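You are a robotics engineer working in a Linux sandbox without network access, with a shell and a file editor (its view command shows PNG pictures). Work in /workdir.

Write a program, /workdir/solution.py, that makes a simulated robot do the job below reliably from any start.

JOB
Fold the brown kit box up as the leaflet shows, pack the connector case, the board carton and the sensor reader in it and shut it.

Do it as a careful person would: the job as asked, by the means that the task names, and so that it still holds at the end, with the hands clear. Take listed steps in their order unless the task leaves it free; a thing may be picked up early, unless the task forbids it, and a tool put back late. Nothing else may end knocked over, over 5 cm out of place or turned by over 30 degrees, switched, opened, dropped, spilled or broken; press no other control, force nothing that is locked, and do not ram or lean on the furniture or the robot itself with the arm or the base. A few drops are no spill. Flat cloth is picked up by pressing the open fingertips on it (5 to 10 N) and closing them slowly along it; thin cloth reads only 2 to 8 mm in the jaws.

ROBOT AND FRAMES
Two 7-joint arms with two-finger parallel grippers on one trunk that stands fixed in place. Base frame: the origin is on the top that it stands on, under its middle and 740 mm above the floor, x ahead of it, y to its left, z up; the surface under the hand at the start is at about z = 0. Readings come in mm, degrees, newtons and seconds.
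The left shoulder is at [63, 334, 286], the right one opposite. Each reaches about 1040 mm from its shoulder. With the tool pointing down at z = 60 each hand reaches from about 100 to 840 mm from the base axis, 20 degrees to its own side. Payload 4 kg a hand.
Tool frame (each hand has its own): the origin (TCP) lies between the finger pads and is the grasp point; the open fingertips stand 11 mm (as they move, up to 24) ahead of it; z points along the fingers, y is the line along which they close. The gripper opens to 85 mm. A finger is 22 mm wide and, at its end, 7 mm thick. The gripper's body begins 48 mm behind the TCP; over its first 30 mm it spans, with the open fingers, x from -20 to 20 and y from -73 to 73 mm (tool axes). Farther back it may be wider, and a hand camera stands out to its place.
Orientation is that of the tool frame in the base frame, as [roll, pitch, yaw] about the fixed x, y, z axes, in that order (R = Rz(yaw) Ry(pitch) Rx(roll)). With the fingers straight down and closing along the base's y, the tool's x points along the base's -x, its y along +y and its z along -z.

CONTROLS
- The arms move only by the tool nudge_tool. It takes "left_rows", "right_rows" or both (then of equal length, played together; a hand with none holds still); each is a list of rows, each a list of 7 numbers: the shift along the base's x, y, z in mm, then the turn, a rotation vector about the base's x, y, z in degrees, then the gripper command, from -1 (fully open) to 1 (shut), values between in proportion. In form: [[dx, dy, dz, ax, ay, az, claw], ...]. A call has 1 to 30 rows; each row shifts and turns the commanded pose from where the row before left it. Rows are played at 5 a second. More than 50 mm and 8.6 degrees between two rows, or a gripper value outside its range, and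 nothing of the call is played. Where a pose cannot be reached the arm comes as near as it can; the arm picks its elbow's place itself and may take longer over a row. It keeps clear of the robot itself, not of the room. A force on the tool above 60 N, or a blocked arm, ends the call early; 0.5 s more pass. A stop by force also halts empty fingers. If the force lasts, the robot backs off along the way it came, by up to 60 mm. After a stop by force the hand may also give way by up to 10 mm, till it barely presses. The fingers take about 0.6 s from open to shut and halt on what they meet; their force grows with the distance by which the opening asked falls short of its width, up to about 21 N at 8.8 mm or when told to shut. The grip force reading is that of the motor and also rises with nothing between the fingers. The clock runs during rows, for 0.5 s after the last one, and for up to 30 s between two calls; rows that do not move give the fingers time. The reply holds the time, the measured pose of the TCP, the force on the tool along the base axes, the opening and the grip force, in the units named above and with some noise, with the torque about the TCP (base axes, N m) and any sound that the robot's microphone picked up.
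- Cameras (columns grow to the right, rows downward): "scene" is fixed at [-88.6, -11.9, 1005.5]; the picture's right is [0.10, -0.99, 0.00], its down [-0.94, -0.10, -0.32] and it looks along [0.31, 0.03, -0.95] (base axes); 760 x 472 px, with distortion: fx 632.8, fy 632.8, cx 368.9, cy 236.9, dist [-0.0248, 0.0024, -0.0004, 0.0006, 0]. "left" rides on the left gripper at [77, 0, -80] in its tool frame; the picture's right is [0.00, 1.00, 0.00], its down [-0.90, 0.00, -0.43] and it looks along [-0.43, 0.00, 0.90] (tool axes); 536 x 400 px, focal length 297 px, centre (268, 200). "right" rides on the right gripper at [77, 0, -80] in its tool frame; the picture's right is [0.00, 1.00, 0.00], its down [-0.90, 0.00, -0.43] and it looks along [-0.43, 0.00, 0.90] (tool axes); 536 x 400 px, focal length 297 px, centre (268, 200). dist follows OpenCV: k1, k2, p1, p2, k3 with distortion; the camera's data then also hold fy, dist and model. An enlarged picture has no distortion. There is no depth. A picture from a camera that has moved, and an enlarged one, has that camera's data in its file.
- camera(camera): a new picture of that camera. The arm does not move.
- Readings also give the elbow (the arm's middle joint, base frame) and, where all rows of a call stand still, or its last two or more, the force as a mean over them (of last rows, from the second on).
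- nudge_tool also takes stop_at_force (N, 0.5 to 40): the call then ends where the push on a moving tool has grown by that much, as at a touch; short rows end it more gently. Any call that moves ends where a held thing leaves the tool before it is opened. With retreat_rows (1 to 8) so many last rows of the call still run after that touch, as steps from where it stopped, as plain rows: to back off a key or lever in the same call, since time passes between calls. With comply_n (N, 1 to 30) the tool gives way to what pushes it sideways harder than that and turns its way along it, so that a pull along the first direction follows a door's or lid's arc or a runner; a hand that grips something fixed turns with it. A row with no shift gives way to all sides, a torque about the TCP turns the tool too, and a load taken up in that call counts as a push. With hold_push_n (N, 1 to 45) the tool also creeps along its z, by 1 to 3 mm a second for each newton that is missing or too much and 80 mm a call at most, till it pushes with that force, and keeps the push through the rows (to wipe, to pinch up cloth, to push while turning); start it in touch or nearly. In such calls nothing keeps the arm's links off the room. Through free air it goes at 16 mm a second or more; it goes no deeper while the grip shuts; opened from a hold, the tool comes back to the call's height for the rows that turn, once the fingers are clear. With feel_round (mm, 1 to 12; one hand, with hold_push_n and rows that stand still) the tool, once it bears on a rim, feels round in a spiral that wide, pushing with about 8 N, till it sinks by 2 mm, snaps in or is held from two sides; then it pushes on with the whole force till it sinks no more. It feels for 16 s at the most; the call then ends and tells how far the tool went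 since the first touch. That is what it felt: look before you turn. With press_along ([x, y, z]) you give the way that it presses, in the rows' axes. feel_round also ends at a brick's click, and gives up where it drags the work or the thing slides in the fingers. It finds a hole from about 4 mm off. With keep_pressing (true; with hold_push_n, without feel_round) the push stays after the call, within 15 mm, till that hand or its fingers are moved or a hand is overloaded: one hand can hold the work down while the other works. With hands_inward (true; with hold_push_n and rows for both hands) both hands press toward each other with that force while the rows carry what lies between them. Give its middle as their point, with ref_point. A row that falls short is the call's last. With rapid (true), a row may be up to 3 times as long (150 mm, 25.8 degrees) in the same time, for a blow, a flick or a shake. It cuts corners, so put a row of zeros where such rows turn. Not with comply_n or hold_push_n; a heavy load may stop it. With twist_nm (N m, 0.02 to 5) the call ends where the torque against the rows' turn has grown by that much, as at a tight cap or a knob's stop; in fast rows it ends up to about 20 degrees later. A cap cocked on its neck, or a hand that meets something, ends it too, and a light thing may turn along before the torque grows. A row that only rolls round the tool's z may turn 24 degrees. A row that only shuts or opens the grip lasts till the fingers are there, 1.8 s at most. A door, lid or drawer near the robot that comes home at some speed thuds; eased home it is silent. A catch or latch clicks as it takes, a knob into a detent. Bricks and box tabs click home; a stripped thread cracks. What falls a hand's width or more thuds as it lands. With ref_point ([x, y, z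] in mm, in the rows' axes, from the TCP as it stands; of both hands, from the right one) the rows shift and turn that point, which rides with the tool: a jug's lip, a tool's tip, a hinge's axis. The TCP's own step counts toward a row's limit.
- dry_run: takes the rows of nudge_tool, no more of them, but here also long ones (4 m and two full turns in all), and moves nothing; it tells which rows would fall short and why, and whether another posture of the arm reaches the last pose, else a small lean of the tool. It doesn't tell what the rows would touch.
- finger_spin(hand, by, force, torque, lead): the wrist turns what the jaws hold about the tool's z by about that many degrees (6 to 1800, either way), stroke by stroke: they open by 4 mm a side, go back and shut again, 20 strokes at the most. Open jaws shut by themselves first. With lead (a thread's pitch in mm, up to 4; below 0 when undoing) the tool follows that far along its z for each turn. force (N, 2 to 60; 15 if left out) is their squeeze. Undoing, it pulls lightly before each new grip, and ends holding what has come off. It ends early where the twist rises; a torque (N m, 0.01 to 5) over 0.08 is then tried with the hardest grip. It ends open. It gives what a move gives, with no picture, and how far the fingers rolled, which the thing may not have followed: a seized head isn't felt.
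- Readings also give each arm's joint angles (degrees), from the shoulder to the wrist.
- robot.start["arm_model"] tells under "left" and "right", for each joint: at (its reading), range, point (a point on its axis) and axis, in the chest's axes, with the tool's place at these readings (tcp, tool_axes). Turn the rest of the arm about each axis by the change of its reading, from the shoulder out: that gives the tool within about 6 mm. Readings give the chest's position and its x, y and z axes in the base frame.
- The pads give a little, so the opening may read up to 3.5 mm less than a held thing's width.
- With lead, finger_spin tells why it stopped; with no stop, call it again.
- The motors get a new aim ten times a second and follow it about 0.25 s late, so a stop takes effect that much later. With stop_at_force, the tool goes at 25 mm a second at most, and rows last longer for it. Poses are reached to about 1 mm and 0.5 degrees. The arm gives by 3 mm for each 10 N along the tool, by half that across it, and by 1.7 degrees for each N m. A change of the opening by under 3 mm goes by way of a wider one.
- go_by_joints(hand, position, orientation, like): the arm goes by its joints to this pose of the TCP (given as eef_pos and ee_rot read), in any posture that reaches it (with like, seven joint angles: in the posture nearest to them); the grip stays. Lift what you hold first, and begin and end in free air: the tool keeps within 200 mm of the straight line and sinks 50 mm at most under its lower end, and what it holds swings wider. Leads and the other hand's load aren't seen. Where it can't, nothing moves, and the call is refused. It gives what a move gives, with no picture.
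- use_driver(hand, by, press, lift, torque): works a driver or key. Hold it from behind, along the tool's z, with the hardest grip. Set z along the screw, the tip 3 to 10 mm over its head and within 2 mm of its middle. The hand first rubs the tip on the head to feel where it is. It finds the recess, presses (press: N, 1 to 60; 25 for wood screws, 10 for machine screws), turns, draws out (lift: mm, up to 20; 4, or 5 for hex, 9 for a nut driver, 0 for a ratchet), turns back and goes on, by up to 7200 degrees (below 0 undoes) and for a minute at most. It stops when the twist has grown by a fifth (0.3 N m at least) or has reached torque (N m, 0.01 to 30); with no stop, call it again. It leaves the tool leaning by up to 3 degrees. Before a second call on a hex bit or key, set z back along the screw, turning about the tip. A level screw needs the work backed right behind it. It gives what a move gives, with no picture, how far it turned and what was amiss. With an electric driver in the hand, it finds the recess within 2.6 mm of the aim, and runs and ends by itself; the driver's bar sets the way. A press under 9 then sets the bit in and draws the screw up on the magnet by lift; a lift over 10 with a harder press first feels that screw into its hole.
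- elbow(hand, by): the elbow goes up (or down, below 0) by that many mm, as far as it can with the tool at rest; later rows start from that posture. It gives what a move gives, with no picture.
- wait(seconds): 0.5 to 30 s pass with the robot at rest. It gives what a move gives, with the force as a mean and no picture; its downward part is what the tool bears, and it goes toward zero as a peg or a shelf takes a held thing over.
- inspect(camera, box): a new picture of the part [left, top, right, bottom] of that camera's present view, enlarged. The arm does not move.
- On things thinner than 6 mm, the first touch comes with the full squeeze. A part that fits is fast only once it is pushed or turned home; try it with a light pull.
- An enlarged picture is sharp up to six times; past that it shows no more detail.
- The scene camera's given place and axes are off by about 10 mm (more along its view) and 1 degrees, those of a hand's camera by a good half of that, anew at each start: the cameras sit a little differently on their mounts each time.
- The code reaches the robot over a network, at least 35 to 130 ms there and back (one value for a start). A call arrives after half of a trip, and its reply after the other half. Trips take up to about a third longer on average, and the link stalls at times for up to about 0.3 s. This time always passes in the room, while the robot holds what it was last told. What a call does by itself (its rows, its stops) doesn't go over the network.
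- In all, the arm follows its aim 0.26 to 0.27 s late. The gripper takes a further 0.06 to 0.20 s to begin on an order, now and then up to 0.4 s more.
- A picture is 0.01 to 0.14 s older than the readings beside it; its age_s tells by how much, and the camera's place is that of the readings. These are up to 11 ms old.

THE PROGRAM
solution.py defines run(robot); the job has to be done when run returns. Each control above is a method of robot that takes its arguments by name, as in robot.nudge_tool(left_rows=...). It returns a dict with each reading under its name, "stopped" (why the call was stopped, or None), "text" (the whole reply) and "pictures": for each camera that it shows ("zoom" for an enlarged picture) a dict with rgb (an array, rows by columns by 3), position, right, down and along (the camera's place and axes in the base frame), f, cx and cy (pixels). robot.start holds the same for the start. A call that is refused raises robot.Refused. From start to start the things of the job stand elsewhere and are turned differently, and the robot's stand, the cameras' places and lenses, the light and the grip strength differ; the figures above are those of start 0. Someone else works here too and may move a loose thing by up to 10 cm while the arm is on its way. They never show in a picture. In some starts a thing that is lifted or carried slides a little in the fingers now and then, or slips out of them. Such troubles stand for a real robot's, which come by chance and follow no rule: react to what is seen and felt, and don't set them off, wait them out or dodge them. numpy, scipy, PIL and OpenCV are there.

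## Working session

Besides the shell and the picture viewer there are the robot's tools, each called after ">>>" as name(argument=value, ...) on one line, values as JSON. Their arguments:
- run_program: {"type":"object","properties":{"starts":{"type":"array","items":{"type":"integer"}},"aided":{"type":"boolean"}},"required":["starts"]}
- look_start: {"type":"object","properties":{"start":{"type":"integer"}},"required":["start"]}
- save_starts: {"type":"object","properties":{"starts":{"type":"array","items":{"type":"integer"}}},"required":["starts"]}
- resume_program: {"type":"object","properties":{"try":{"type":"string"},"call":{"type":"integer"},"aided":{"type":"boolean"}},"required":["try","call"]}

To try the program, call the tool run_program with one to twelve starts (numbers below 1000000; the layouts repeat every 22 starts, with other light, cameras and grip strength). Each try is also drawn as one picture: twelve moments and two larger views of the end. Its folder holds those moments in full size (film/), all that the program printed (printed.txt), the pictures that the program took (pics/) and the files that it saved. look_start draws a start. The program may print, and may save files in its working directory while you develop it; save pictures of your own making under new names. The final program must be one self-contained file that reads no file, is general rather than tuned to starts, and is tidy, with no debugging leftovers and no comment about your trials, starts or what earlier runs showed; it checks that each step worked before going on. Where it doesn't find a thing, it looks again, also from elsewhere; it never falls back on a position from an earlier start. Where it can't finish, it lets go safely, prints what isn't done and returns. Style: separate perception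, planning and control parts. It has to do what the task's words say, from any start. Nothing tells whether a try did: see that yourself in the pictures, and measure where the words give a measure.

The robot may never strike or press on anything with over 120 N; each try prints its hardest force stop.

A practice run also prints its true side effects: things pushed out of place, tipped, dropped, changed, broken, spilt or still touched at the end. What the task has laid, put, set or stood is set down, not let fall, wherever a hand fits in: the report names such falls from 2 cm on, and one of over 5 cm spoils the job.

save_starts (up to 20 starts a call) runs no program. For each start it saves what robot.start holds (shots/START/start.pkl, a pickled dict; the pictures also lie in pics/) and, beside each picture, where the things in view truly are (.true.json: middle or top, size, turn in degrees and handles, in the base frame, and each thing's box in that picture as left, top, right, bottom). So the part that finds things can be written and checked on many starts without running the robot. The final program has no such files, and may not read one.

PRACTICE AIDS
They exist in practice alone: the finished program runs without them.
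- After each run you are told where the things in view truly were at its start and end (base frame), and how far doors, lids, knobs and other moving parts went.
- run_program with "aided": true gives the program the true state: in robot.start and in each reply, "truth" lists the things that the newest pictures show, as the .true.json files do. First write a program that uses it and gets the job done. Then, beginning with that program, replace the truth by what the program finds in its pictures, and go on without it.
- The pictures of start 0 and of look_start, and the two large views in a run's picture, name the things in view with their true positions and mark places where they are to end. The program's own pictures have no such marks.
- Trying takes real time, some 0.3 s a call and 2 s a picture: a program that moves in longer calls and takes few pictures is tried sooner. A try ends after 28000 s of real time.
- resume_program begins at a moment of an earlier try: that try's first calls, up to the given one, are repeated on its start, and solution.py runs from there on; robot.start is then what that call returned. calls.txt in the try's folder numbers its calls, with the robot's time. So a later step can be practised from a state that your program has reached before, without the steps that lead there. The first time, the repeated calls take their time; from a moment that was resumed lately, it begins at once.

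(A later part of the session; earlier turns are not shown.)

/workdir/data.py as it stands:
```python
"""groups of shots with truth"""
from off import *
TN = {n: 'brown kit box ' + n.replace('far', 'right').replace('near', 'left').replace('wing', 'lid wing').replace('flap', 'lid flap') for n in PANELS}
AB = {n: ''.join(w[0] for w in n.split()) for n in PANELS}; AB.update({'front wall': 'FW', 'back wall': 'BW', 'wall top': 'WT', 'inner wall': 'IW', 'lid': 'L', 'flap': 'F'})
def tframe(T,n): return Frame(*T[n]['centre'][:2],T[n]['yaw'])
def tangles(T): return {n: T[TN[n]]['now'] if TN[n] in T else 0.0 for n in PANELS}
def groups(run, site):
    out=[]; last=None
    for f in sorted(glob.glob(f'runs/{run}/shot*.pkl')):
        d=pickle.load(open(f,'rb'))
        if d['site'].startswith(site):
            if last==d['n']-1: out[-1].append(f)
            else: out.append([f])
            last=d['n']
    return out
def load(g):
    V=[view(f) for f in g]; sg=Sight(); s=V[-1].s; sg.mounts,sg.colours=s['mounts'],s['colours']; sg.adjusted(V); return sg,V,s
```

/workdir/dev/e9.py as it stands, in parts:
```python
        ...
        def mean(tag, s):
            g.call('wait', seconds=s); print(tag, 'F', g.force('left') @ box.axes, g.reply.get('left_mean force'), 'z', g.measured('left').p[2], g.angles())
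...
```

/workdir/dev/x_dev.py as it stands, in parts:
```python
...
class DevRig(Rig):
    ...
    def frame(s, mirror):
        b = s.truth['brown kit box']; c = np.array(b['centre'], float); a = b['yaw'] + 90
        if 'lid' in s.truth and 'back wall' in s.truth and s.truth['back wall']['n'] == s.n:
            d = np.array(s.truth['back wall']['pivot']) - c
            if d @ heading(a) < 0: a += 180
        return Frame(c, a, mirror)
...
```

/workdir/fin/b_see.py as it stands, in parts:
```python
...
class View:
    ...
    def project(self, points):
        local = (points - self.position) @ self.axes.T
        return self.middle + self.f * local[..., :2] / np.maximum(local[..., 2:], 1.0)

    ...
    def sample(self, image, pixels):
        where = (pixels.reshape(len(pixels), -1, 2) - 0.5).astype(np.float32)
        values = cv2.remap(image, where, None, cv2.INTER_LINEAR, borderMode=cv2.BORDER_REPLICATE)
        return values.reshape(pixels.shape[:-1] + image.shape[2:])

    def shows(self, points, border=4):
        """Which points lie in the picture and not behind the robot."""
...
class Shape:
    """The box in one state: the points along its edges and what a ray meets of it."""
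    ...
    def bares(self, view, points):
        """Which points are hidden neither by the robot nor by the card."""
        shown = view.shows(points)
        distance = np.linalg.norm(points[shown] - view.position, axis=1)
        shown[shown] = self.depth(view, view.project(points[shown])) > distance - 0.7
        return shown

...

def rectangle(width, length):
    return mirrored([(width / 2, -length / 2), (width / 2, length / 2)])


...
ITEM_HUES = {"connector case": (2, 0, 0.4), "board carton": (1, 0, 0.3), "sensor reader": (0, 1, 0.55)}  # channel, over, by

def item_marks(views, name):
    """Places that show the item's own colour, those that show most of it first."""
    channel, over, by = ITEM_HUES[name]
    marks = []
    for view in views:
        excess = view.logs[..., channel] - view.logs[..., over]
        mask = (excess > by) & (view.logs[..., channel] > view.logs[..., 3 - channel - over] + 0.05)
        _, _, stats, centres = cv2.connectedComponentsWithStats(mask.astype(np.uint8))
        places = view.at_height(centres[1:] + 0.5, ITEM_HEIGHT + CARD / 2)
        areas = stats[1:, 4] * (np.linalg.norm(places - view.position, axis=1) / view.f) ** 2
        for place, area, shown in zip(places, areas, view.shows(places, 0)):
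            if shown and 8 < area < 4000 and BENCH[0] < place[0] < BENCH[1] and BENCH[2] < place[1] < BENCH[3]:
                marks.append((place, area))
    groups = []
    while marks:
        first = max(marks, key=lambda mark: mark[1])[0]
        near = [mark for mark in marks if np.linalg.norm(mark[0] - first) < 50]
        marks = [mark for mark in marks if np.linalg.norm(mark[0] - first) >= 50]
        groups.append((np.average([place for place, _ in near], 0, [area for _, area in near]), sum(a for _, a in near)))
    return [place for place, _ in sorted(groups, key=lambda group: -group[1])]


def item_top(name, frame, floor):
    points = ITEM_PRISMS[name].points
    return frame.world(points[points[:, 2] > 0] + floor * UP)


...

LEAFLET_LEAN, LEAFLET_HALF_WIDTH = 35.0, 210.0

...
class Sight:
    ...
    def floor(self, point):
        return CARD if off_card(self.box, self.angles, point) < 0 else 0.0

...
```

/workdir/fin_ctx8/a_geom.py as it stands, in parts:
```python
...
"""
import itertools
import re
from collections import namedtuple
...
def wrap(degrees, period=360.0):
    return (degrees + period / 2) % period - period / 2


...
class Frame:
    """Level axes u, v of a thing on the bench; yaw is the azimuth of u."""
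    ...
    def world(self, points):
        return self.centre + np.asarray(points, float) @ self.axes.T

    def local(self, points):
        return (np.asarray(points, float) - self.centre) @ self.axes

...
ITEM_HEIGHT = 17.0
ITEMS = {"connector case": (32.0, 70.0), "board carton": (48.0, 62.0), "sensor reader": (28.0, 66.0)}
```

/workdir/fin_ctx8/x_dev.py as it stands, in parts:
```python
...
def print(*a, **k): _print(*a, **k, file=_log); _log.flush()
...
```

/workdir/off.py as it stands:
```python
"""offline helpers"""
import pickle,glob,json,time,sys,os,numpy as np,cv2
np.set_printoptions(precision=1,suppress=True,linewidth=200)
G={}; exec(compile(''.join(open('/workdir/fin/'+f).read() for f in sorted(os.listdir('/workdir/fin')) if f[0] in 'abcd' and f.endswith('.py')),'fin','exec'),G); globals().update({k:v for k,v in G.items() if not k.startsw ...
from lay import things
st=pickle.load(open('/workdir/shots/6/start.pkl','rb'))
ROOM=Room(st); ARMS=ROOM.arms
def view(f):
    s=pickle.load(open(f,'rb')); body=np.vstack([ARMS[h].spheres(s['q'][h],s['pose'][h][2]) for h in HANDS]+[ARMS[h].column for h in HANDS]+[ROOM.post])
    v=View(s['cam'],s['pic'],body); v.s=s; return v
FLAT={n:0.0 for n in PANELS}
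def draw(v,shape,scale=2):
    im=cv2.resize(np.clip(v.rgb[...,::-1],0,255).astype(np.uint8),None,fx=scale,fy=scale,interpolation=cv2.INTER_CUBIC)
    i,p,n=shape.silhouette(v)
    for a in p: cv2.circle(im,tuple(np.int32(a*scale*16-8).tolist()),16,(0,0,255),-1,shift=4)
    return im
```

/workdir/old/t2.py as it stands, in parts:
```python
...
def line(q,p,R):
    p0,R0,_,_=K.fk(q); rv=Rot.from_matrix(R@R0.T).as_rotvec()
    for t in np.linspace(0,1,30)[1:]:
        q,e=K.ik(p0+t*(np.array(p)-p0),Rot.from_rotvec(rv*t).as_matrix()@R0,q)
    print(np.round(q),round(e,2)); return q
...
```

View /workdir/v/a.png

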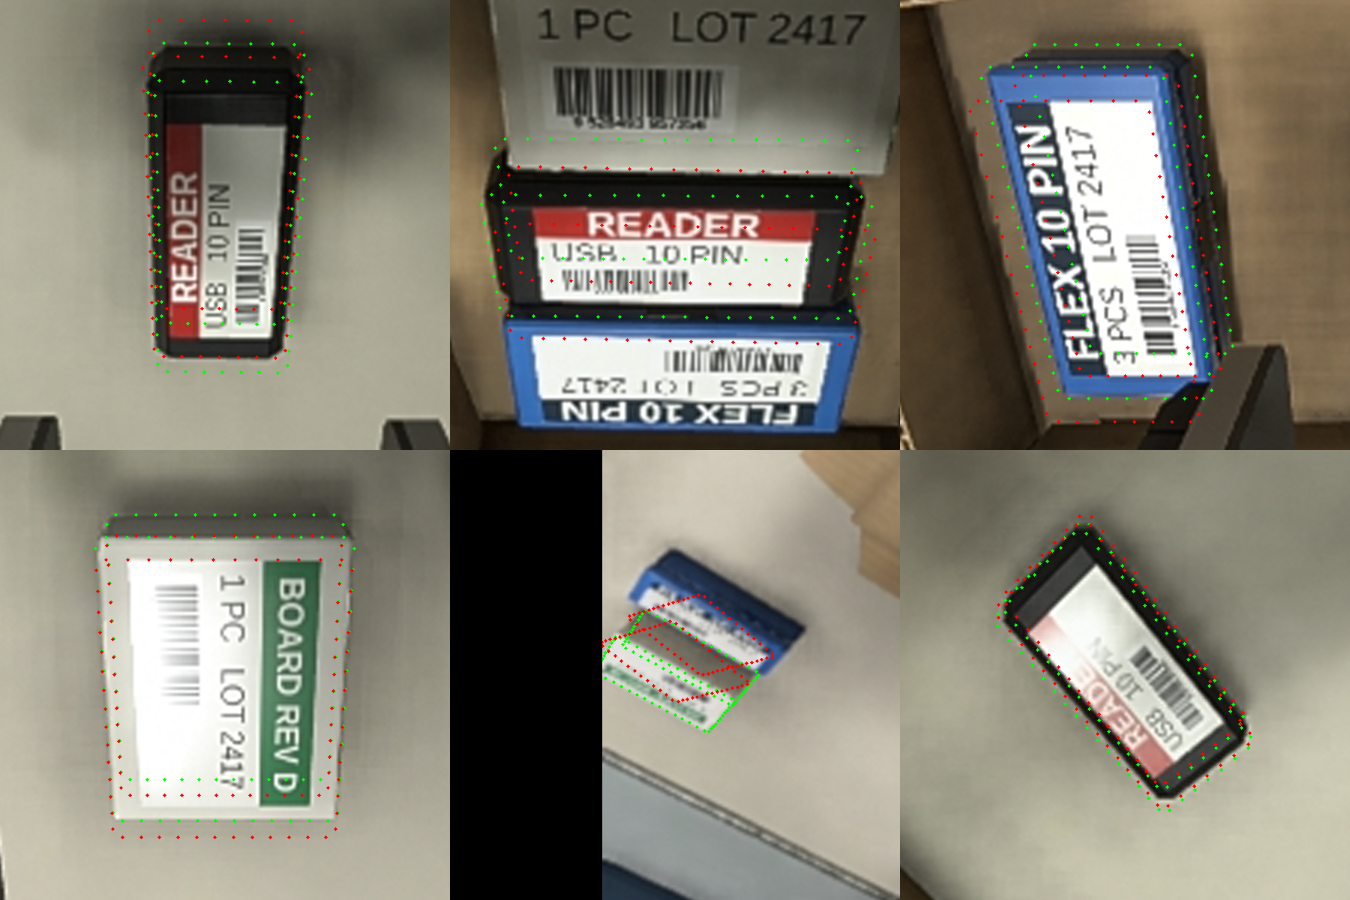

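```bash
cd /workdir && cat > t_tpl.py <<'EOF'
from data import *
rows=[]
for name,(w,l) in ITEMS.items():
    S=4; u,v=np.meshgrid(np.arange(-28,28,1/S)+.5/S,np.arange(-40,40,1/S)+.5/S); tiles=[]
    for run in ('053_start6','053_start1','053_start0','053_start7','053_start9','053_start17'):
        best=None
        for f in sorted(glob.glob(f'runs/{run}/shot0[2-6]*.pkl')):
            d=pickle.load(open(f,'rb'))
            if not d['site'].startswith('motion') or name not in d['truth']: continue
            sg,V,s=load([f]); t=tframe(s['truth'],name); x=V[0]
            if x.shows(item_top(name,t,0)).mean()>.99:
                dist=np.linalg.norm(x.position-t.centre)
                if best is None or dist<best[0]: best=dist,x,t,s['truth'][name]['centre'][2]
        if best is None: tiles.append(np.zeros((80*S,56*S,3),np.uint8)); continue
        _,x,t,z=best; g=t.world(np.dstack([u,v,np.full_like(u,17 if z<10.5 else 20)]))
        im=x.sample(np.asarray(x.s['pic']['rgb'],np.float32),x.project(g))[::-1,:,::-1].astype(np.uint8).copy()
        for k in range(-20,21,10): cv2.line(im,((k+28)*S,0),((k+28)*S,8),(0,0,255))
        for k in range(-30,31,10): cv2.line(im,(0,(k+40)*S),(8,(k+40)*S),(0,0,255))
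        tiles.append(im)
    rows.append(np.hstack(tiles))
cv2.imwrite('v/a.png',np.vstack(rows))
EOF
python3 t_tpl.py
```

```text
(no output)
```

View /workdir/v/a.png

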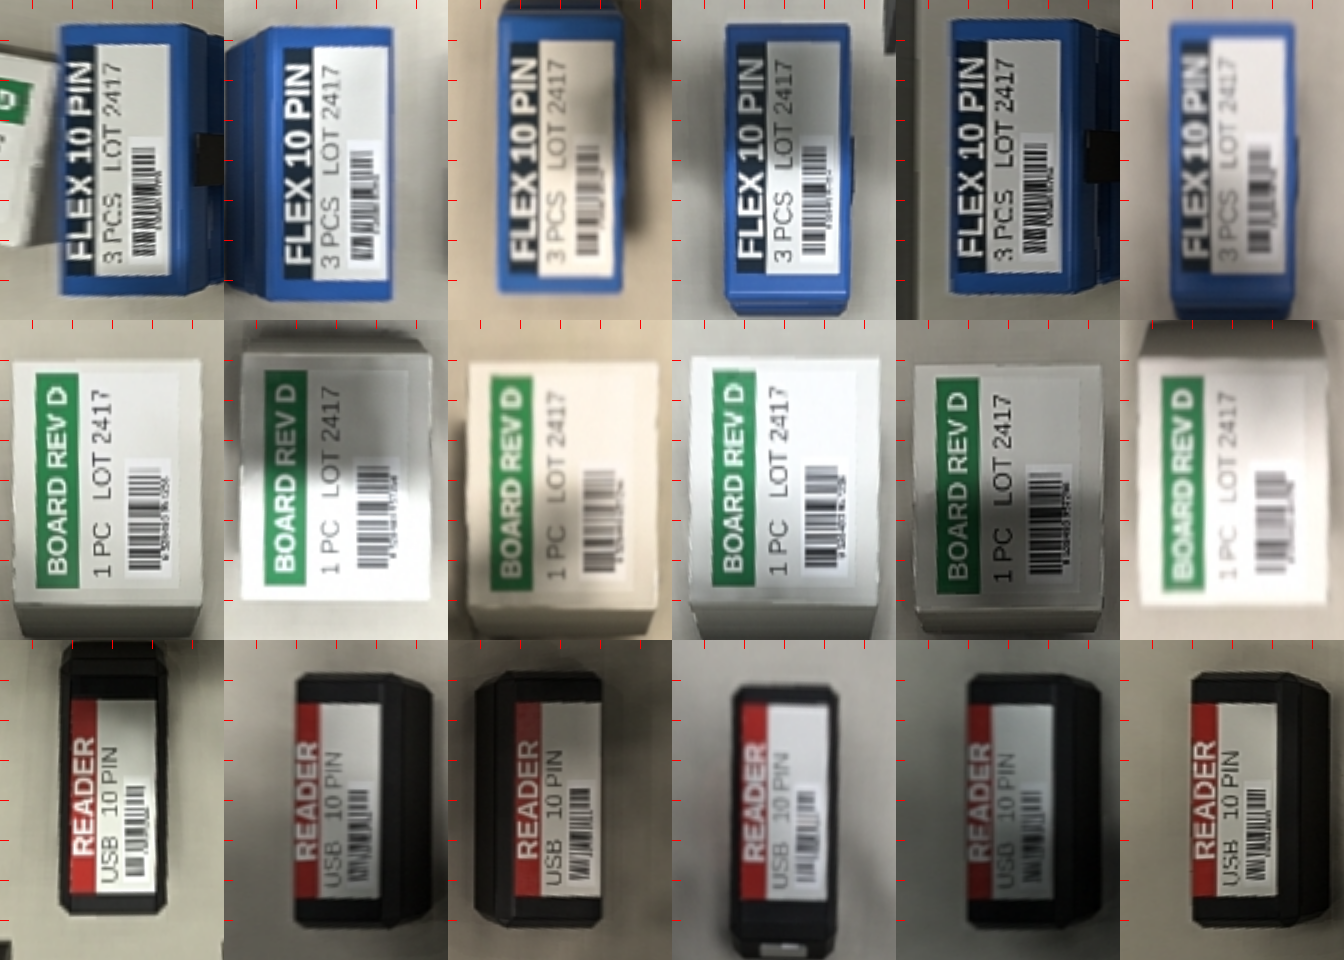

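```bash
cd /workdir && python3 - <<'EOF'
p='fin/b_see.py'; s=open(p).read()
a=s.index('def rectangle(width, length):'); b=s.index('def item_marks(')
s=s[:a]+'''Face = namedtuple("Face", "body label band band_colour hue")  # label: half sizes; band: its width; hue: channel, over, by
FACES = {"connector case": Face((40, 85, 170), (13.3, 29.0), 7.8, (60, 70, 85), (2, 0, 0.4)),
         "board carton": Face((195, 195, 195), (18.0, 27.0), 10.7, (65, 150, 90), (1, 0, 0.3)),
         "sensor reader": Face((35, 35, 35), (10.7, 24.5), 6.4, (175, 65, 60), (0, 1, 0.55))}


'''+s[b:]
s=s.replace("    channel, over, by = ITEM_HUES[name]\n","    channel, over, by = FACES[name].hue\n")
a=s.index('def item_top('); b=s.index('LEAFLET_LEAN, LEAFLET_HALF_WIDTH')
s=s[:a]+'''def item_points(name, frame, z, inset=0.0):
    """A grid over an item's plan at that height."""
    width, length = np.array(ITEMS[name]) / 2 - inset
    return frame.world([(u, v, z) for u in np.linspace(-width, width, 4) for v in np.linspace(-length, length, 7)])


def detail(logs):
    """A picture without its grain and its shadows."""
    return np.tanh(3 * (cv2.GaussianBlur(logs, (0, 0), 1.0) - cv2.GaussianBlur(logs, (0, 0), 2.5)))


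def face_pattern(name, yaw):
    """The detail of an item's top, a mm to the pixel, and its mask."""
    face, (width, length) = FACES[name], np.array(ITEMS[name]) / 2
    x, y = np.mgrid[-44:45, -44:45]
    u, v, _ = np.moveaxis(Frame(0, 0, yaw).local(np.dstack([x, y, 0 * x])), 2, 0)
    (a, b), logs = face.label, np.zeros((*x.shape, 3)) + np.log(np.add(face.body, 130) / 2)
    for left, right, low, high, colour in ((-width, width, -length, length, face.body), (-a, a, -b, b, 205),
                                           (-a, face.band - a, -b, b, face.band_colour), (0.3 * a, 0.73 * a, -0.82 * b, 0.1 * b, 120)):
        cover = np.clip(np.minimum.reduce([u - left, right - u, v - low, high - v]) + 0.5, 0, 1)[..., None]
        logs += cover * (np.log(colour) - logs)
    mask = np.float32((np.abs(u) < width - 1) & (np.abs(v) < length - 1))
    return detail(np.float32(logs)) * mask[..., None], mask


def fit_item(views, shape, name, near, floor):
    """The frame, with v along its length, in which an item's top matches the pictures best, and that likeness."""
    x, y = np.mgrid[-72:73, -72:73]
    grid = np.dstack([near[0] + x, near[1] + y, np.full(x.shape, floor + ITEM_HEIGHT)])
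    total, weight = np.zeros(grid.shape), np.full((*x.shape, 1), 1e-9)
    for view in views:
        share = shape.bares(view, grid.reshape(-1, 3)).reshape(weight.shape) * (200 / np.linalg.norm(near - view.position)) ** 3
        total += share * detail(view.sample(view.logs, view.project(grid)))
        weight += share
    seen = np.float32(total / weight)
    best = -np.inf, Frame(near[0], near[1], 0.0)
    for turns in (np.arange(0, 360, 5.0), np.arange(-3, 3.5, 1.0)):
        for yaw in best[1].yaw + turns:
            pattern, mask = face_pattern(name, yaw)
            power = cv2.matchTemplate((seen ** 2).sum(axis=2), mask, cv2.TM_CCORR) + 20
            likeness = cv2.matchTemplate(seen, pattern, cv2.TM_CCORR) / np.sqrt(power * (pattern ** 2).sum())
            i, j = np.unravel_index(likeness.argmax(), likeness.shape)
            if likeness[i, j] > best[0]:
                best = likeness[i, j], Frame(*grid[i + 44, j + 44, :2], yaw)
    return best[::-1]


'''+s[b:]
open(p,'w').write(s)
EOF
cat > t_item.py <<'EOF'
from data import *
import sys
for run in sys.argv[1:]:
    files=sorted(glob.glob(f'runs/{run}/shot*.pkl')); G_=[]; last=None
    for f in files:
        d=pickle.load(open(f,'rb'))
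        if not d['colours']: first=d; continue
        if last==(d['n']-1): G_[-1].append(f)
        else: G_.append([f])
        last=d['n']
    for g in G_:
        sg,V,s=load(g); T=s['truth']; sg.box=tframe(T,'brown kit box'); sg.angles=tangles(T); sh=Shape(sg.box,sg.angles)
        if s['site'].startswith('confirm'): continue
        for k,name in enumerate(ITEMS):
            t=tframe(T,name); vis=max(sh.bares(v,item_points(name,t,sg.floor(t.centre)+17)).mean() for v in V)
            for m in item_marks(V,name)[:3]:
                t0=time.time(); f,c=fit_item(V,sh,name,m,sg.floor(m))
                print(run,s['n'],s['site'][:4],k,'%.2f %.0f %.2f %.1f %.1f %.2f'%(vis,np.linalg.norm((m-t.centre)[:2]),c,np.linalg.norm(f.centre-t.centre),wrap(f.yaw-t.yaw),time.time()-t0))
EOF
export OMP_NUM_THREADS=1 OPENBLAS_NUM_THREADS=1; (python3 t_item.py 053_start6 053_start0 053_start9 > /tmp/a.txt 2>&1 & python3 t_item.py 053_start1 053_start7 053_start17 > /tmp/b.txt 2>&1; wait); cat /tmp/a.txt /tmp/b.txt > /tmp/items.txt; tail -3 /tmp/items.txt
python3 - <<'EOF'
import numpy as np
R=[l.split() for l in open('/tmp/items.txt')]
A=np.array([[float(x) for x in r[3:]] for r in R])
for k in range(3):
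    B=A[A[:,0]==k]; good=(B[:,4]<4)&(abs(B[:,5])<5); full=B[:,1]>.85
    print(k,len(B),'good',good.sum(),'full',full.sum(),'score full&good',np.percentile(B[full&good,3],[0,5,50]).round(2),'err',np.percentile(B[good,4],[50,90,100]),'yaw',np.percentile(abs(B[good,5]),[50,90,100]),'bad scores',np.sort(B[~good,3])[-8:])
for r in R:
    if (float(r[7])>=4 or abs(float(r[8]))>=5) and (float(r[6])>.45 or float(r[4])>.85 and float(r[5])<30): print(*r)
EOF
```

```text
053_start17 320 look 2 0.68 15 0.69 0.9 0.0 1.16
053_start17 351 look 2 0.71 15 0.69 1.1 -1.0 1.20
053_start17 381 look 2 0.71 15 0.70 1.0 -1.0 1.09
0 94 good 64 full 72 score full&good [0.42 0.49 0.58] err [1.25 1.8  3.1 ] yaw [0. 1. 4.] bad scores [0.57 0.57 0.58 0.59 0.59 0.59 0.62 0.68]
1 58 good 55 full 42 score full&good [0.66 0.69 0.74] err [1.   2.16 3.2 ] yaw [0. 1. 3.] bad scores [0.39 0.43 0.5 ]
2 68 good 62 full 48 score full&good [0.5  0.53 0.75] err [0.9  1.48 2.4 ] yaw [0. 1. 3.] bad scores [0.55 0.55 0.64 0.66 0.67 0.75]
053_start6 127 look 2 1.00 10 0.64 0.3 -180.0 1.19
053_start6 181 look 2 1.00 12 0.67 0.5 -180.0 1.17
053_start6 193 look 2 1.00 12 0.66 1.1 -180.0 1.28
053_start6 252 look 2 1.00 21 0.75 0.4 -180.0 1.19
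053_start6 385 moti 2 0.75 10 0.55 0.4 -180.0 1.05
053_start6 391 look 0 1.00 2 0.57 8.0 -179.0 1.33
053_start0 28 moti 0 1.00 16 0.68 8.1 -180.0 1.12
053_start0 132 look 0 0.93 27 0.52 11.2 -180.0 1.22
053_start0 150 look 0 0.93 27 0.51 10.7 -180.0 1.24
053_start0 168 look 0 0.89 27 0.51 11.0 -180.0 1.24
053_start0 186 look 0 0.89 28 0.51 10.7 -180.0 1.11
053_start0 198 look 0 0.89 27 0.50 10.9 -180.0 1.09
053_start9 129 look 0 0.86 29 0.40 7.6 -180.0 1.06
053_start9 261 moti 2 0.50 9 0.55 0.7 179.0 1.07
053_start1 32 moti 0 1.00 17 0.59 7.1 -180.0 1.05
053_start1 354 look 1 1.00 22 0.50 25.5 179.0 1.16
053_start1 386 moti 0 1.00 11 0.59 8.5 -180.0 1.09
053_start1 392 look 0 1.00 7 0.51 10.4 -180.0 1.21
053_start1 411 look 0 1.00 5 0.59 8.9 -180.0 1.26
053_start1 416 look 0 1.00 5 0.57 8.8 -180.0 1.34
053_start1 421 look 0 1.00 5 0.58 8.9 -180.0 1.32
053_start17 20 moti 0 1.00 19 0.62 7.4 -179.0 1.04
```

```bash
cd /workdir && cat > t_cache.py <<'EOF'
from data import *
out=[]
for run in ('053_start6','053_start1','053_start0','053_start7','053_start9','053_start17'):
    files=sorted(glob.glob(f'runs/{run}/shot*.pkl')); G_=[]; last=None
    for f in files:
        d=pickle.load(open(f,'rb'))
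        if not d['colours']: continue
        if last==(d['n']-1): G_[-1].append(f)
        else: G_.append([f])
        last=d['n']
    for g in G_:
        sg,V,s=load(g); T=s['truth']; sg.box=tframe(T,'brown kit box'); sg.angles=tangles(T); sh=Shape(sg.box,sg.angles)
        if s['site'].startswith('confirm'): continue
        for k,name in enumerate(ITEMS):
            t=tframe(T,name); vis=max(sh.bares(v,item_points(name,t,sg.floor(t.centre)+17)).mean() for v in V)
            for m in item_marks(V,name)[:3]:
                x,y=np.mgrid[-72:73,-72:73]; grid=np.dstack([m[0]+x,m[1]+y,np.full(x.shape,sg.floor(m)+17)])
                L=[(v.sample(v.logs,v.project(grid)), np.float32(cv2.resize(np.float32(sh.bares(v,grid[::4,::4].reshape(-1,3)).reshape(37,37)),(145,145))*(200/np.linalg.norm(m-v.position))**3)) for v in V]
                out.append(dict(run=run,n=s['n'],name=name,vis=vis,true=(*(t.centre-m)[:2],t.yaw),L=[l for l in L if l[1].any()]))
pickle.dump(out,open('/tmp/items.pkl','wb')); print(len(out))
EOF
python3 t_cache.py
cat > t_try.py <<'EOF'
from data import *
import functools
D=pickle.load(open('/tmp/items.pkl','rb'))
def test(s1,s2,gain,chroma,text):
    M=np.float32([[1/3,1/3,1/3],[chroma,-chroma,0],[chroma/2,chroma/2,-chroma]])
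    def det(l): l=l@M.T; return np.tanh(gain*(cv2.GaussianBlur(l,(0,0),s1)-cv2.GaussianBlur(l,(0,0),s2)))
    @functools.lru_cache(None)
    def pat(name,yaw):
        face,(w,l)=FACES[name],np.array(ITEMS[name])/2
        x,y=np.mgrid[-44:45,-44:45]; u,v,_=np.moveaxis(Frame(0,0,yaw).local(np.dstack([x,y,0*x])),2,0)
        (a,b),logs=face.label,np.zeros((*x.shape,3))+np.log(np.add(face.body,130)/2)
        R=[(-w,w,-l,l,face.body),(-a,a,-b,b,205),(-a,face.band-a,-b,b,face.band_colour),(.3*a,.73*a,-.82*b,.1*b,120)]
        for le,ri,lo,hi,c in R:
            cover=np.clip(np.minimum.reduce([u-le,ri-u,v-lo,hi-v])+.5,0,1)[...,None]; logs+=cover*(np.log(c)-logs)
        mask=np.float32((abs(u)<w-text)&(abs(v)<l-text)); return det(np.float32(logs))*mask[...,None],mask
    res=[]
    for d in D:
        if not d['L']: continue
        seen=np.float32(sum(det(l)*w[...,None] for l,w in d['L'])/(1e-9+sum(w for l,w in d['L']))[...,None]); best=(-9,0,0,0); P=(seen**2).sum(axis=2)
        for turns in (range(0,360,6),range(-3,4)):
            for yaw in [best[3]+t for t in turns]:
                p,m=pat(d['name'],yaw%360); lk=cv2.matchTemplate(seen,p,cv2.TM_CCORR)/np.sqrt((cv2.matchTemplate(P,m,cv2.TM_CCORR)+20)*(p**2).sum())
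                i,j=np.unravel_index(lk.argmax(),lk.shape)
                if lk[i,j]>best[0]: best=(lk[i,j],i-28,j-28,yaw)
        t=d['true']; res.append((list(ITEMS).index(d['name']),d['vis'],best[0],np.hypot(best[1]-t[0],best[2]-t[1]),abs(wrap(best[3]-t[2],180)),np.hypot(*t[:2])))
    A=np.array(res); print((s1,s2,gain,chroma,text))
    for k in range(3):
        B=A[A[:,0]==k]; good=(B[:,3]<4)&(B[:,4]<5); full=(B[:,1]>.85)&(B[:,5]<32)
        print('  ',k,'good',good.sum(),'miss',(full&~good).sum(),'score %.2f %.2f %.2f'%tuple(np.percentile(B[full&good,2],[0,10,50])),'err %.1f %.1f'%tuple(np.percentile(B[good,3],[50,100])),'bad',' '.join('%.2f'%x for x in np.sort(B[~good,2])[-5:]),flush=True)
for a in sys.argv[1:]: test(*eval(a))
EOF
export OMP_NUM_THREADS=1 OPENBLAS_NUM_THREADS=1; (python3 t_try.py 1,2.5,3,1,1 1.5,4,3,2,1 1.5,6,2,2,0 > /tmp/a.txt & python3 t_try.py 1.3,4,2,3,0 1.5,4,3,4,1 2,8,2,3,1 > /tmp/b.txt; wait); cat /tmp/a.txt /tmp/b.txt
```

```text
220
(1, 2.5, 3, 1, 1)
   0 good 82 miss 4 score 0.38 0.50 0.63 err 1.4 3.0 bad 0.36 0.36 0.37 0.37 0.37
   1 good 56 miss 1 score 0.63 0.67 0.71 err 1.0 3.2 bad 0.31 0.46
   2 good 68 miss 0 score 0.42 0.55 0.68 err 0.7 2.4 bad 
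(1.5, 4, 3, 2, 1)
   0 good 88 miss 2 score 0.54 0.65 0.75 err 1.5 3.8 bad 0.30 0.33 0.53 0.53 0.74
   1 good 56 miss 1 score 0.56 0.66 0.74 err 1.1 3.5 bad 0.33 0.68
   2 good 68 miss 0 score 0.57 0.63 0.72 err 0.9 2.4 bad 
(1.5, 6, 2, 2, 0)
   0 good 89 miss 2 score 0.60 0.67 0.77 err 1.7 3.5 bad 0.22 0.33 0.36 0.59 0.78
   1 good 55 miss 2 score 0.53 0.66 0.80 err 1.0 3.6 bad 0.32 0.72 0.77
   2 good 68 miss 0 score 0.66 0.68 0.77 err 1.0 2.4 bad 
(1.3, 4, 2, 3, 0)
   0 good 88 miss 3 score 0.57 0.63 0.77 err 1.6 3.8 bad 0.34 0.37 0.74 0.74 0.75
   1 good 53 miss 4 score 0.53 0.63 0.72 err 0.9 3.5 bad 0.34 0.64 0.65 0.68 0.78
   2 good 68 miss 0 score 0.52 0.58 0.70 err 0.9 2.2 bad 
(1.5, 4, 3, 4, 1)
   0 good 87 miss 2 score 0.60 0.64 0.76 err 1.6 3.8 bad 0.38 0.40 0.41 0.77 0.77
   1 good 56 miss 1 score 0.56 0.65 0.74 err 1.0 3.5 bad 0.36 0.75
   2 good 68 miss 0 score 0.56 0.63 0.74 err 0.9 2.0 bad 
(2, 8, 2, 3, 1)
   0 good 84 miss 2 score 0.65 0.71 0.76 err 1.7 4.0 bad 0.49 0.51 0.52 0.72 0.85
   1 good 47 miss 10 score 0.49 0.64 0.86 err 1.0 3.6 bad 0.82 0.83 0.85 0.86 0.88
   2 good 68 miss 0 score 0.77 0.79 0.84 err 1.0 2.4 bad 
```

```bash
cd /workdir && sed -i "s/    A=np.array(res); print/    for d,r in zip([d for d in D if d['L']],res):\n        if (r[3]>3.2 or r[4]>=5) and r[2]>.45: print('    ',d['run'],d['n'],r[0],'vis %.2f sc %.2f err %.1f yaw %.0f mark %.0f'%r[1:],len(d['L']))\n    A=np.array(res); print/" t_try.py; export OMP_NUM_THREADS=1 OPENBLAS_NUM_THREADS=1; (python3 t_try.py 1.3,3.2,3,2,1 > /tmp/a.txt & python3 t_try.py 1.5,4,3,2,1 > /tmp/b.txt; wait); cat /tmp/a.txt /tmp/b.txt
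```

```text
     053_start6 145 0 vis 1.00 sc 0.69 err 4.0 yaw 1 mark 29 2
     053_start6 193 0 vis 1.00 sc 0.70 err 3.2 yaw 1 mark 29 1
     053_start1 354 1 vis 1.00 sc 0.60 err 25.5 yaw 1 mark 22 2
     053_start0 132 0 vis 0.93 sc 0.68 err 3.2 yaw 2 mark 27 2
     053_start17 166 1 vis 0.79 sc 0.53 err 3.2 yaw 1 mark 11 1
(1.3, 3.2, 3, 2, 1)
   0 good 90 miss 1 score 0.48 0.61 0.73 err 1.6 3.2 bad 0.19 0.30 0.32 0.69
   1 good 56 miss 1 score 0.58 0.65 0.71 err 1.1 3.2 bad 0.33 0.60
   2 good 68 miss 0 score 0.49 0.56 0.68 err 0.7 2.0 bad 
     053_start6 145 0 vis 1.00 sc 0.74 err 4.0 yaw 1 mark 29 2
     053_start6 193 0 vis 1.00 sc 0.75 err 3.2 yaw 1 mark 29 1
     053_start1 354 1 vis 1.00 sc 0.68 err 25.5 yaw 1 mark 22 2
     053_start0 132 0 vis 0.93 sc 0.71 err 3.2 yaw 2 mark 27 2
     053_start9 147 0 vis 0.86 sc 0.55 err 3.8 yaw 1 mark 30 2
     053_start9 165 0 vis 0.82 sc 0.51 err 3.4 yaw 2 mark 29 2
     053_start9 183 0 vis 0.86 sc 0.53 err 4.6 yaw 1 mark 30 1
     053_start9 195 0 vis 0.82 sc 0.52 err 3.6 yaw 2 mark 29 1
     053_start9 229 0 vis 0.82 sc 0.53 err 4.4 yaw 2 mark 30 2
     053_start17 166 1 vis 0.79 sc 0.60 err 3.5 yaw 0 mark 11 1
(1.5, 4, 3, 2, 1)
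   0 good 88 miss 2 score 0.54 0.65 0.75 err 1.5 3.8 bad 0.30 0.33 0.53 0.53 0.74
   1 good 56 miss 1 score 0.56 0.66 0.74 err 1.1 3.5 bad 0.33 0.68
   2 good 68 miss 0 score 0.57 0.63 0.72 err 0.9 2.4 bad 
```

```bash
cd /workdir && python3 - <<'EOF'
p='fin/b_see.py'; s=open(p).read()
a=s.index('def detail(logs):'); b=s.index('LEAFLET_LEAN, LEAFLET_HALF_WIDTH')
s=s[:a]+'''def detail(logs):
    """Brightness and hue of a picture, without its grain and its shadows."""
    parts = logs @ np.float32([[1 / 3, 2, 1], [1 / 3, -2, 1], [1 / 3, 0, -2]])
    return np.tanh(3 * (cv2.GaussianBlur(parts, (0, 0), 1.3) - cv2.GaussianBlur(parts, (0, 0), 3.2)))


@functools.lru_cache(maxsize=300)
def face_pattern(name, yaw):
    """The detail of an item's top, a mm to the pixel, and its mask."""
    face, (width, length) = FACES[name], np.array(ITEMS[name]) / 2
    x, y = np.mgrid[-40:41, -40:41]
    u, v, _ = np.moveaxis(Frame(0, 0, yaw).local(np.dstack([x, y, 0 * x])), 2, 0)
    (a, b), logs = face.label, np.zeros((*x.shape, 3)) + np.log(np.add(face.body, 130) / 2)
    body, label, band = (-width, width, -length, length), (-a, a, -b, b), (-a, face.band - a, -b, b)
    barcode = 0.3 * a, 0.73 * a, -0.82 * b, 0.1 * b
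    for (left, right, low, high), colour in ((body, face.body), (label, 205), (band, face.band_colour), (barcode, 120)):
        cover = np.clip(np.minimum.reduce([u - left, right - u, v - low, high - v]) + 0.5, 0, 1)[..., None]
        logs += cover * (np.log(colour) - logs)
    mask = np.float32((np.abs(u) < width - 1) & (np.abs(v) < length - 1))
    return detail(np.float32(logs)) * mask[..., None], mask


def fit_item(views, shape, name, near, floor):
    """The frame, with v along its length, in which an item's top matches the pictures best, and that likeness."""
    x, y = np.mgrid[-76:77, -76:77]
    grid = np.dstack([near[0] + x, near[1] + y, np.full(x.shape, floor + ITEM_HEIGHT)])
    total, weight, coarse = np.zeros(grid.shape), np.full(x.shape, 1e-9), grid[::4, ::4]
    for view in views:
        bare = np.float32(shape.bares(view, coarse.reshape(-1, 3))).reshape(coarse.shape[:2])
        share = cv2.resize(bare, x.shape) * (200 / np.linalg.norm(near - view.position)) ** 3
        total += share[..., None] * detail(view.sample(view.logs, view.project(grid)))
        weight += share
    seen = np.float32(total / weight[..., None])
    best = -np.inf, Frame(near[0], near[1], 0.0)
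    for turns in (np.arange(0, 360, 6), np.arange(-3, 4)):
        for yaw in best[1].yaw + turns:
            pattern, mask = face_pattern(name, yaw)
            power = cv2.matchTemplate((seen ** 2).sum(axis=2), mask, cv2.TM_CCORR) + 20
            likeness = cv2.matchTemplate(seen, pattern, cv2.TM_CCORR) / np.sqrt(power * (pattern ** 2).sum())
            i, j = np.unravel_index(likeness.argmax(), likeness.shape)
            if likeness[i, j] > best[0]:
                best = likeness[i, j], Frame(*grid[i + 40, j + 40, :2], yaw)
    return best[::-1]


'''+s[b:]
open(p,'w').write(s)
p='fin/a_geom.py'; s=open(p).read(); s=s.replace('import itertools\n','import functools\nimport itertools\n'); open(p,'w').write(s)
EOF
cat > t_cross.py <<'EOF'
from data import *
out=[]
for run in sys.argv[1:]:
    files=sorted(glob.glob(f'runs/{run}/shot*.pkl')); G_=[]; last=None
    for f in files:
        d=pickle.load(open(f,'rb'))
        if not d['colours']: continue
        if last==(d['n']-1): G_[-1].append(f)
        else: G_.append([f])
        last=d['n']
    for g in G_:
        sg,V,s=load(g); T=s['truth']; sg.box=tframe(T,'brown kit box'); sg.angles=tangles(T); sh=Shape(sg.box,sg.angles)
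        if s['site'].startswith('confirm'): continue
        for k,at in enumerate(ITEMS):
            t=tframe(T,at); vis=max(sh.bares(v,item_points(at,t,sg.floor(t.centre)+17)).mean() for v in V)
            if vis==0: continue
            for j,name in enumerate(ITEMS):
                if j!=k and (vis<.9 or not s['site'].startswith('motion')): continue
                f,c=fit_item(V,sh,name,t.centre,sg.floor(t.centre)); tt=tframe(T,name)
                print(run,s['n'],k,j,'%.2f %.2f %.1f %.0f %.0f'%(vis,c,np.linalg.norm(f.centre-tt.centre),abs(wrap(f.yaw-tt.yaw,180)),min(np.linalg.norm(v.position-t.centre) for v in V)))
EOF
export OMP_NUM_THREADS=1 OPENBLAS_NUM_THREADS=1; (python3 t_cross.py 053_start6 053_start0 053_start9 > /tmp/a.txt 2>&1 & python3 t_cross.py 053_start1 053_start7 053_start17 > /tmp/b.txt 2>&1; wait); cat /tmp/a.txt /tmp/b.txt > /tmp/items.txt
python3 - <<'EOF'
import numpy as np
R=[l.split() for l in open('/tmp/items.txt')]
A=np.array([[float(x) for x in r[2:]] for r in R]); bad=(A[:,4]>5)|(A[:,5]>5)
for k in range(3):
    for j in range(3):
        m=(A[:,0]==k)&(A[:,1]==j); print('at',k,'tpl',j,m.sum(),'bad scores',np.sort(A[m&bad,3])[-6:], 'full',np.sort(A[m&~bad&(A[:,2]>.95),3])[:4] if j==k else '')
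for r,b in zip(R,bad):
    if b and r[2]==r[3] and float(r[5])>.42: print(*r)
EOF
```

```text
at 0 tpl 0 91 bad scores [0.41 0.43 0.44] full [0.6 0.6 0.6 0.6]
at 0 tpl 1 25 bad scores [0.3  0.3  0.31 0.31 0.43 0.45] full 
at 0 tpl 2 25 bad scores [0.45 0.46 0.46 0.47 0.47 0.51] full 
at 1 tpl 0 23 bad scores [0.32 0.33 0.34 0.35 0.4  0.41] full 
at 1 tpl 1 83 bad scores [0.2  0.2  0.2  0.25 0.35 0.61] full [0.58 0.59 0.59 0.59]
at 1 tpl 2 23 bad scores [0.4  0.4  0.42 0.42 0.45 0.46] full 
at 2 tpl 0 17 bad scores [0.28 0.28 0.29 0.29 0.29 0.3 ] full 
at 2 tpl 1 17 bad scores [0.38 0.39 0.44 0.46 0.47 0.51] full 
at 2 tpl 2 81 bad scores [0.22 0.29 0.3 ] full [0.49 0.53 0.53 0.54]
053_start1 354 1 1 1.00 0.61 25.0 2 366
053_start17 70 0 0 0.18 0.44 23.4 88 294
053_start17 287 0 0 0.18 0.43 23.4 90 294
```

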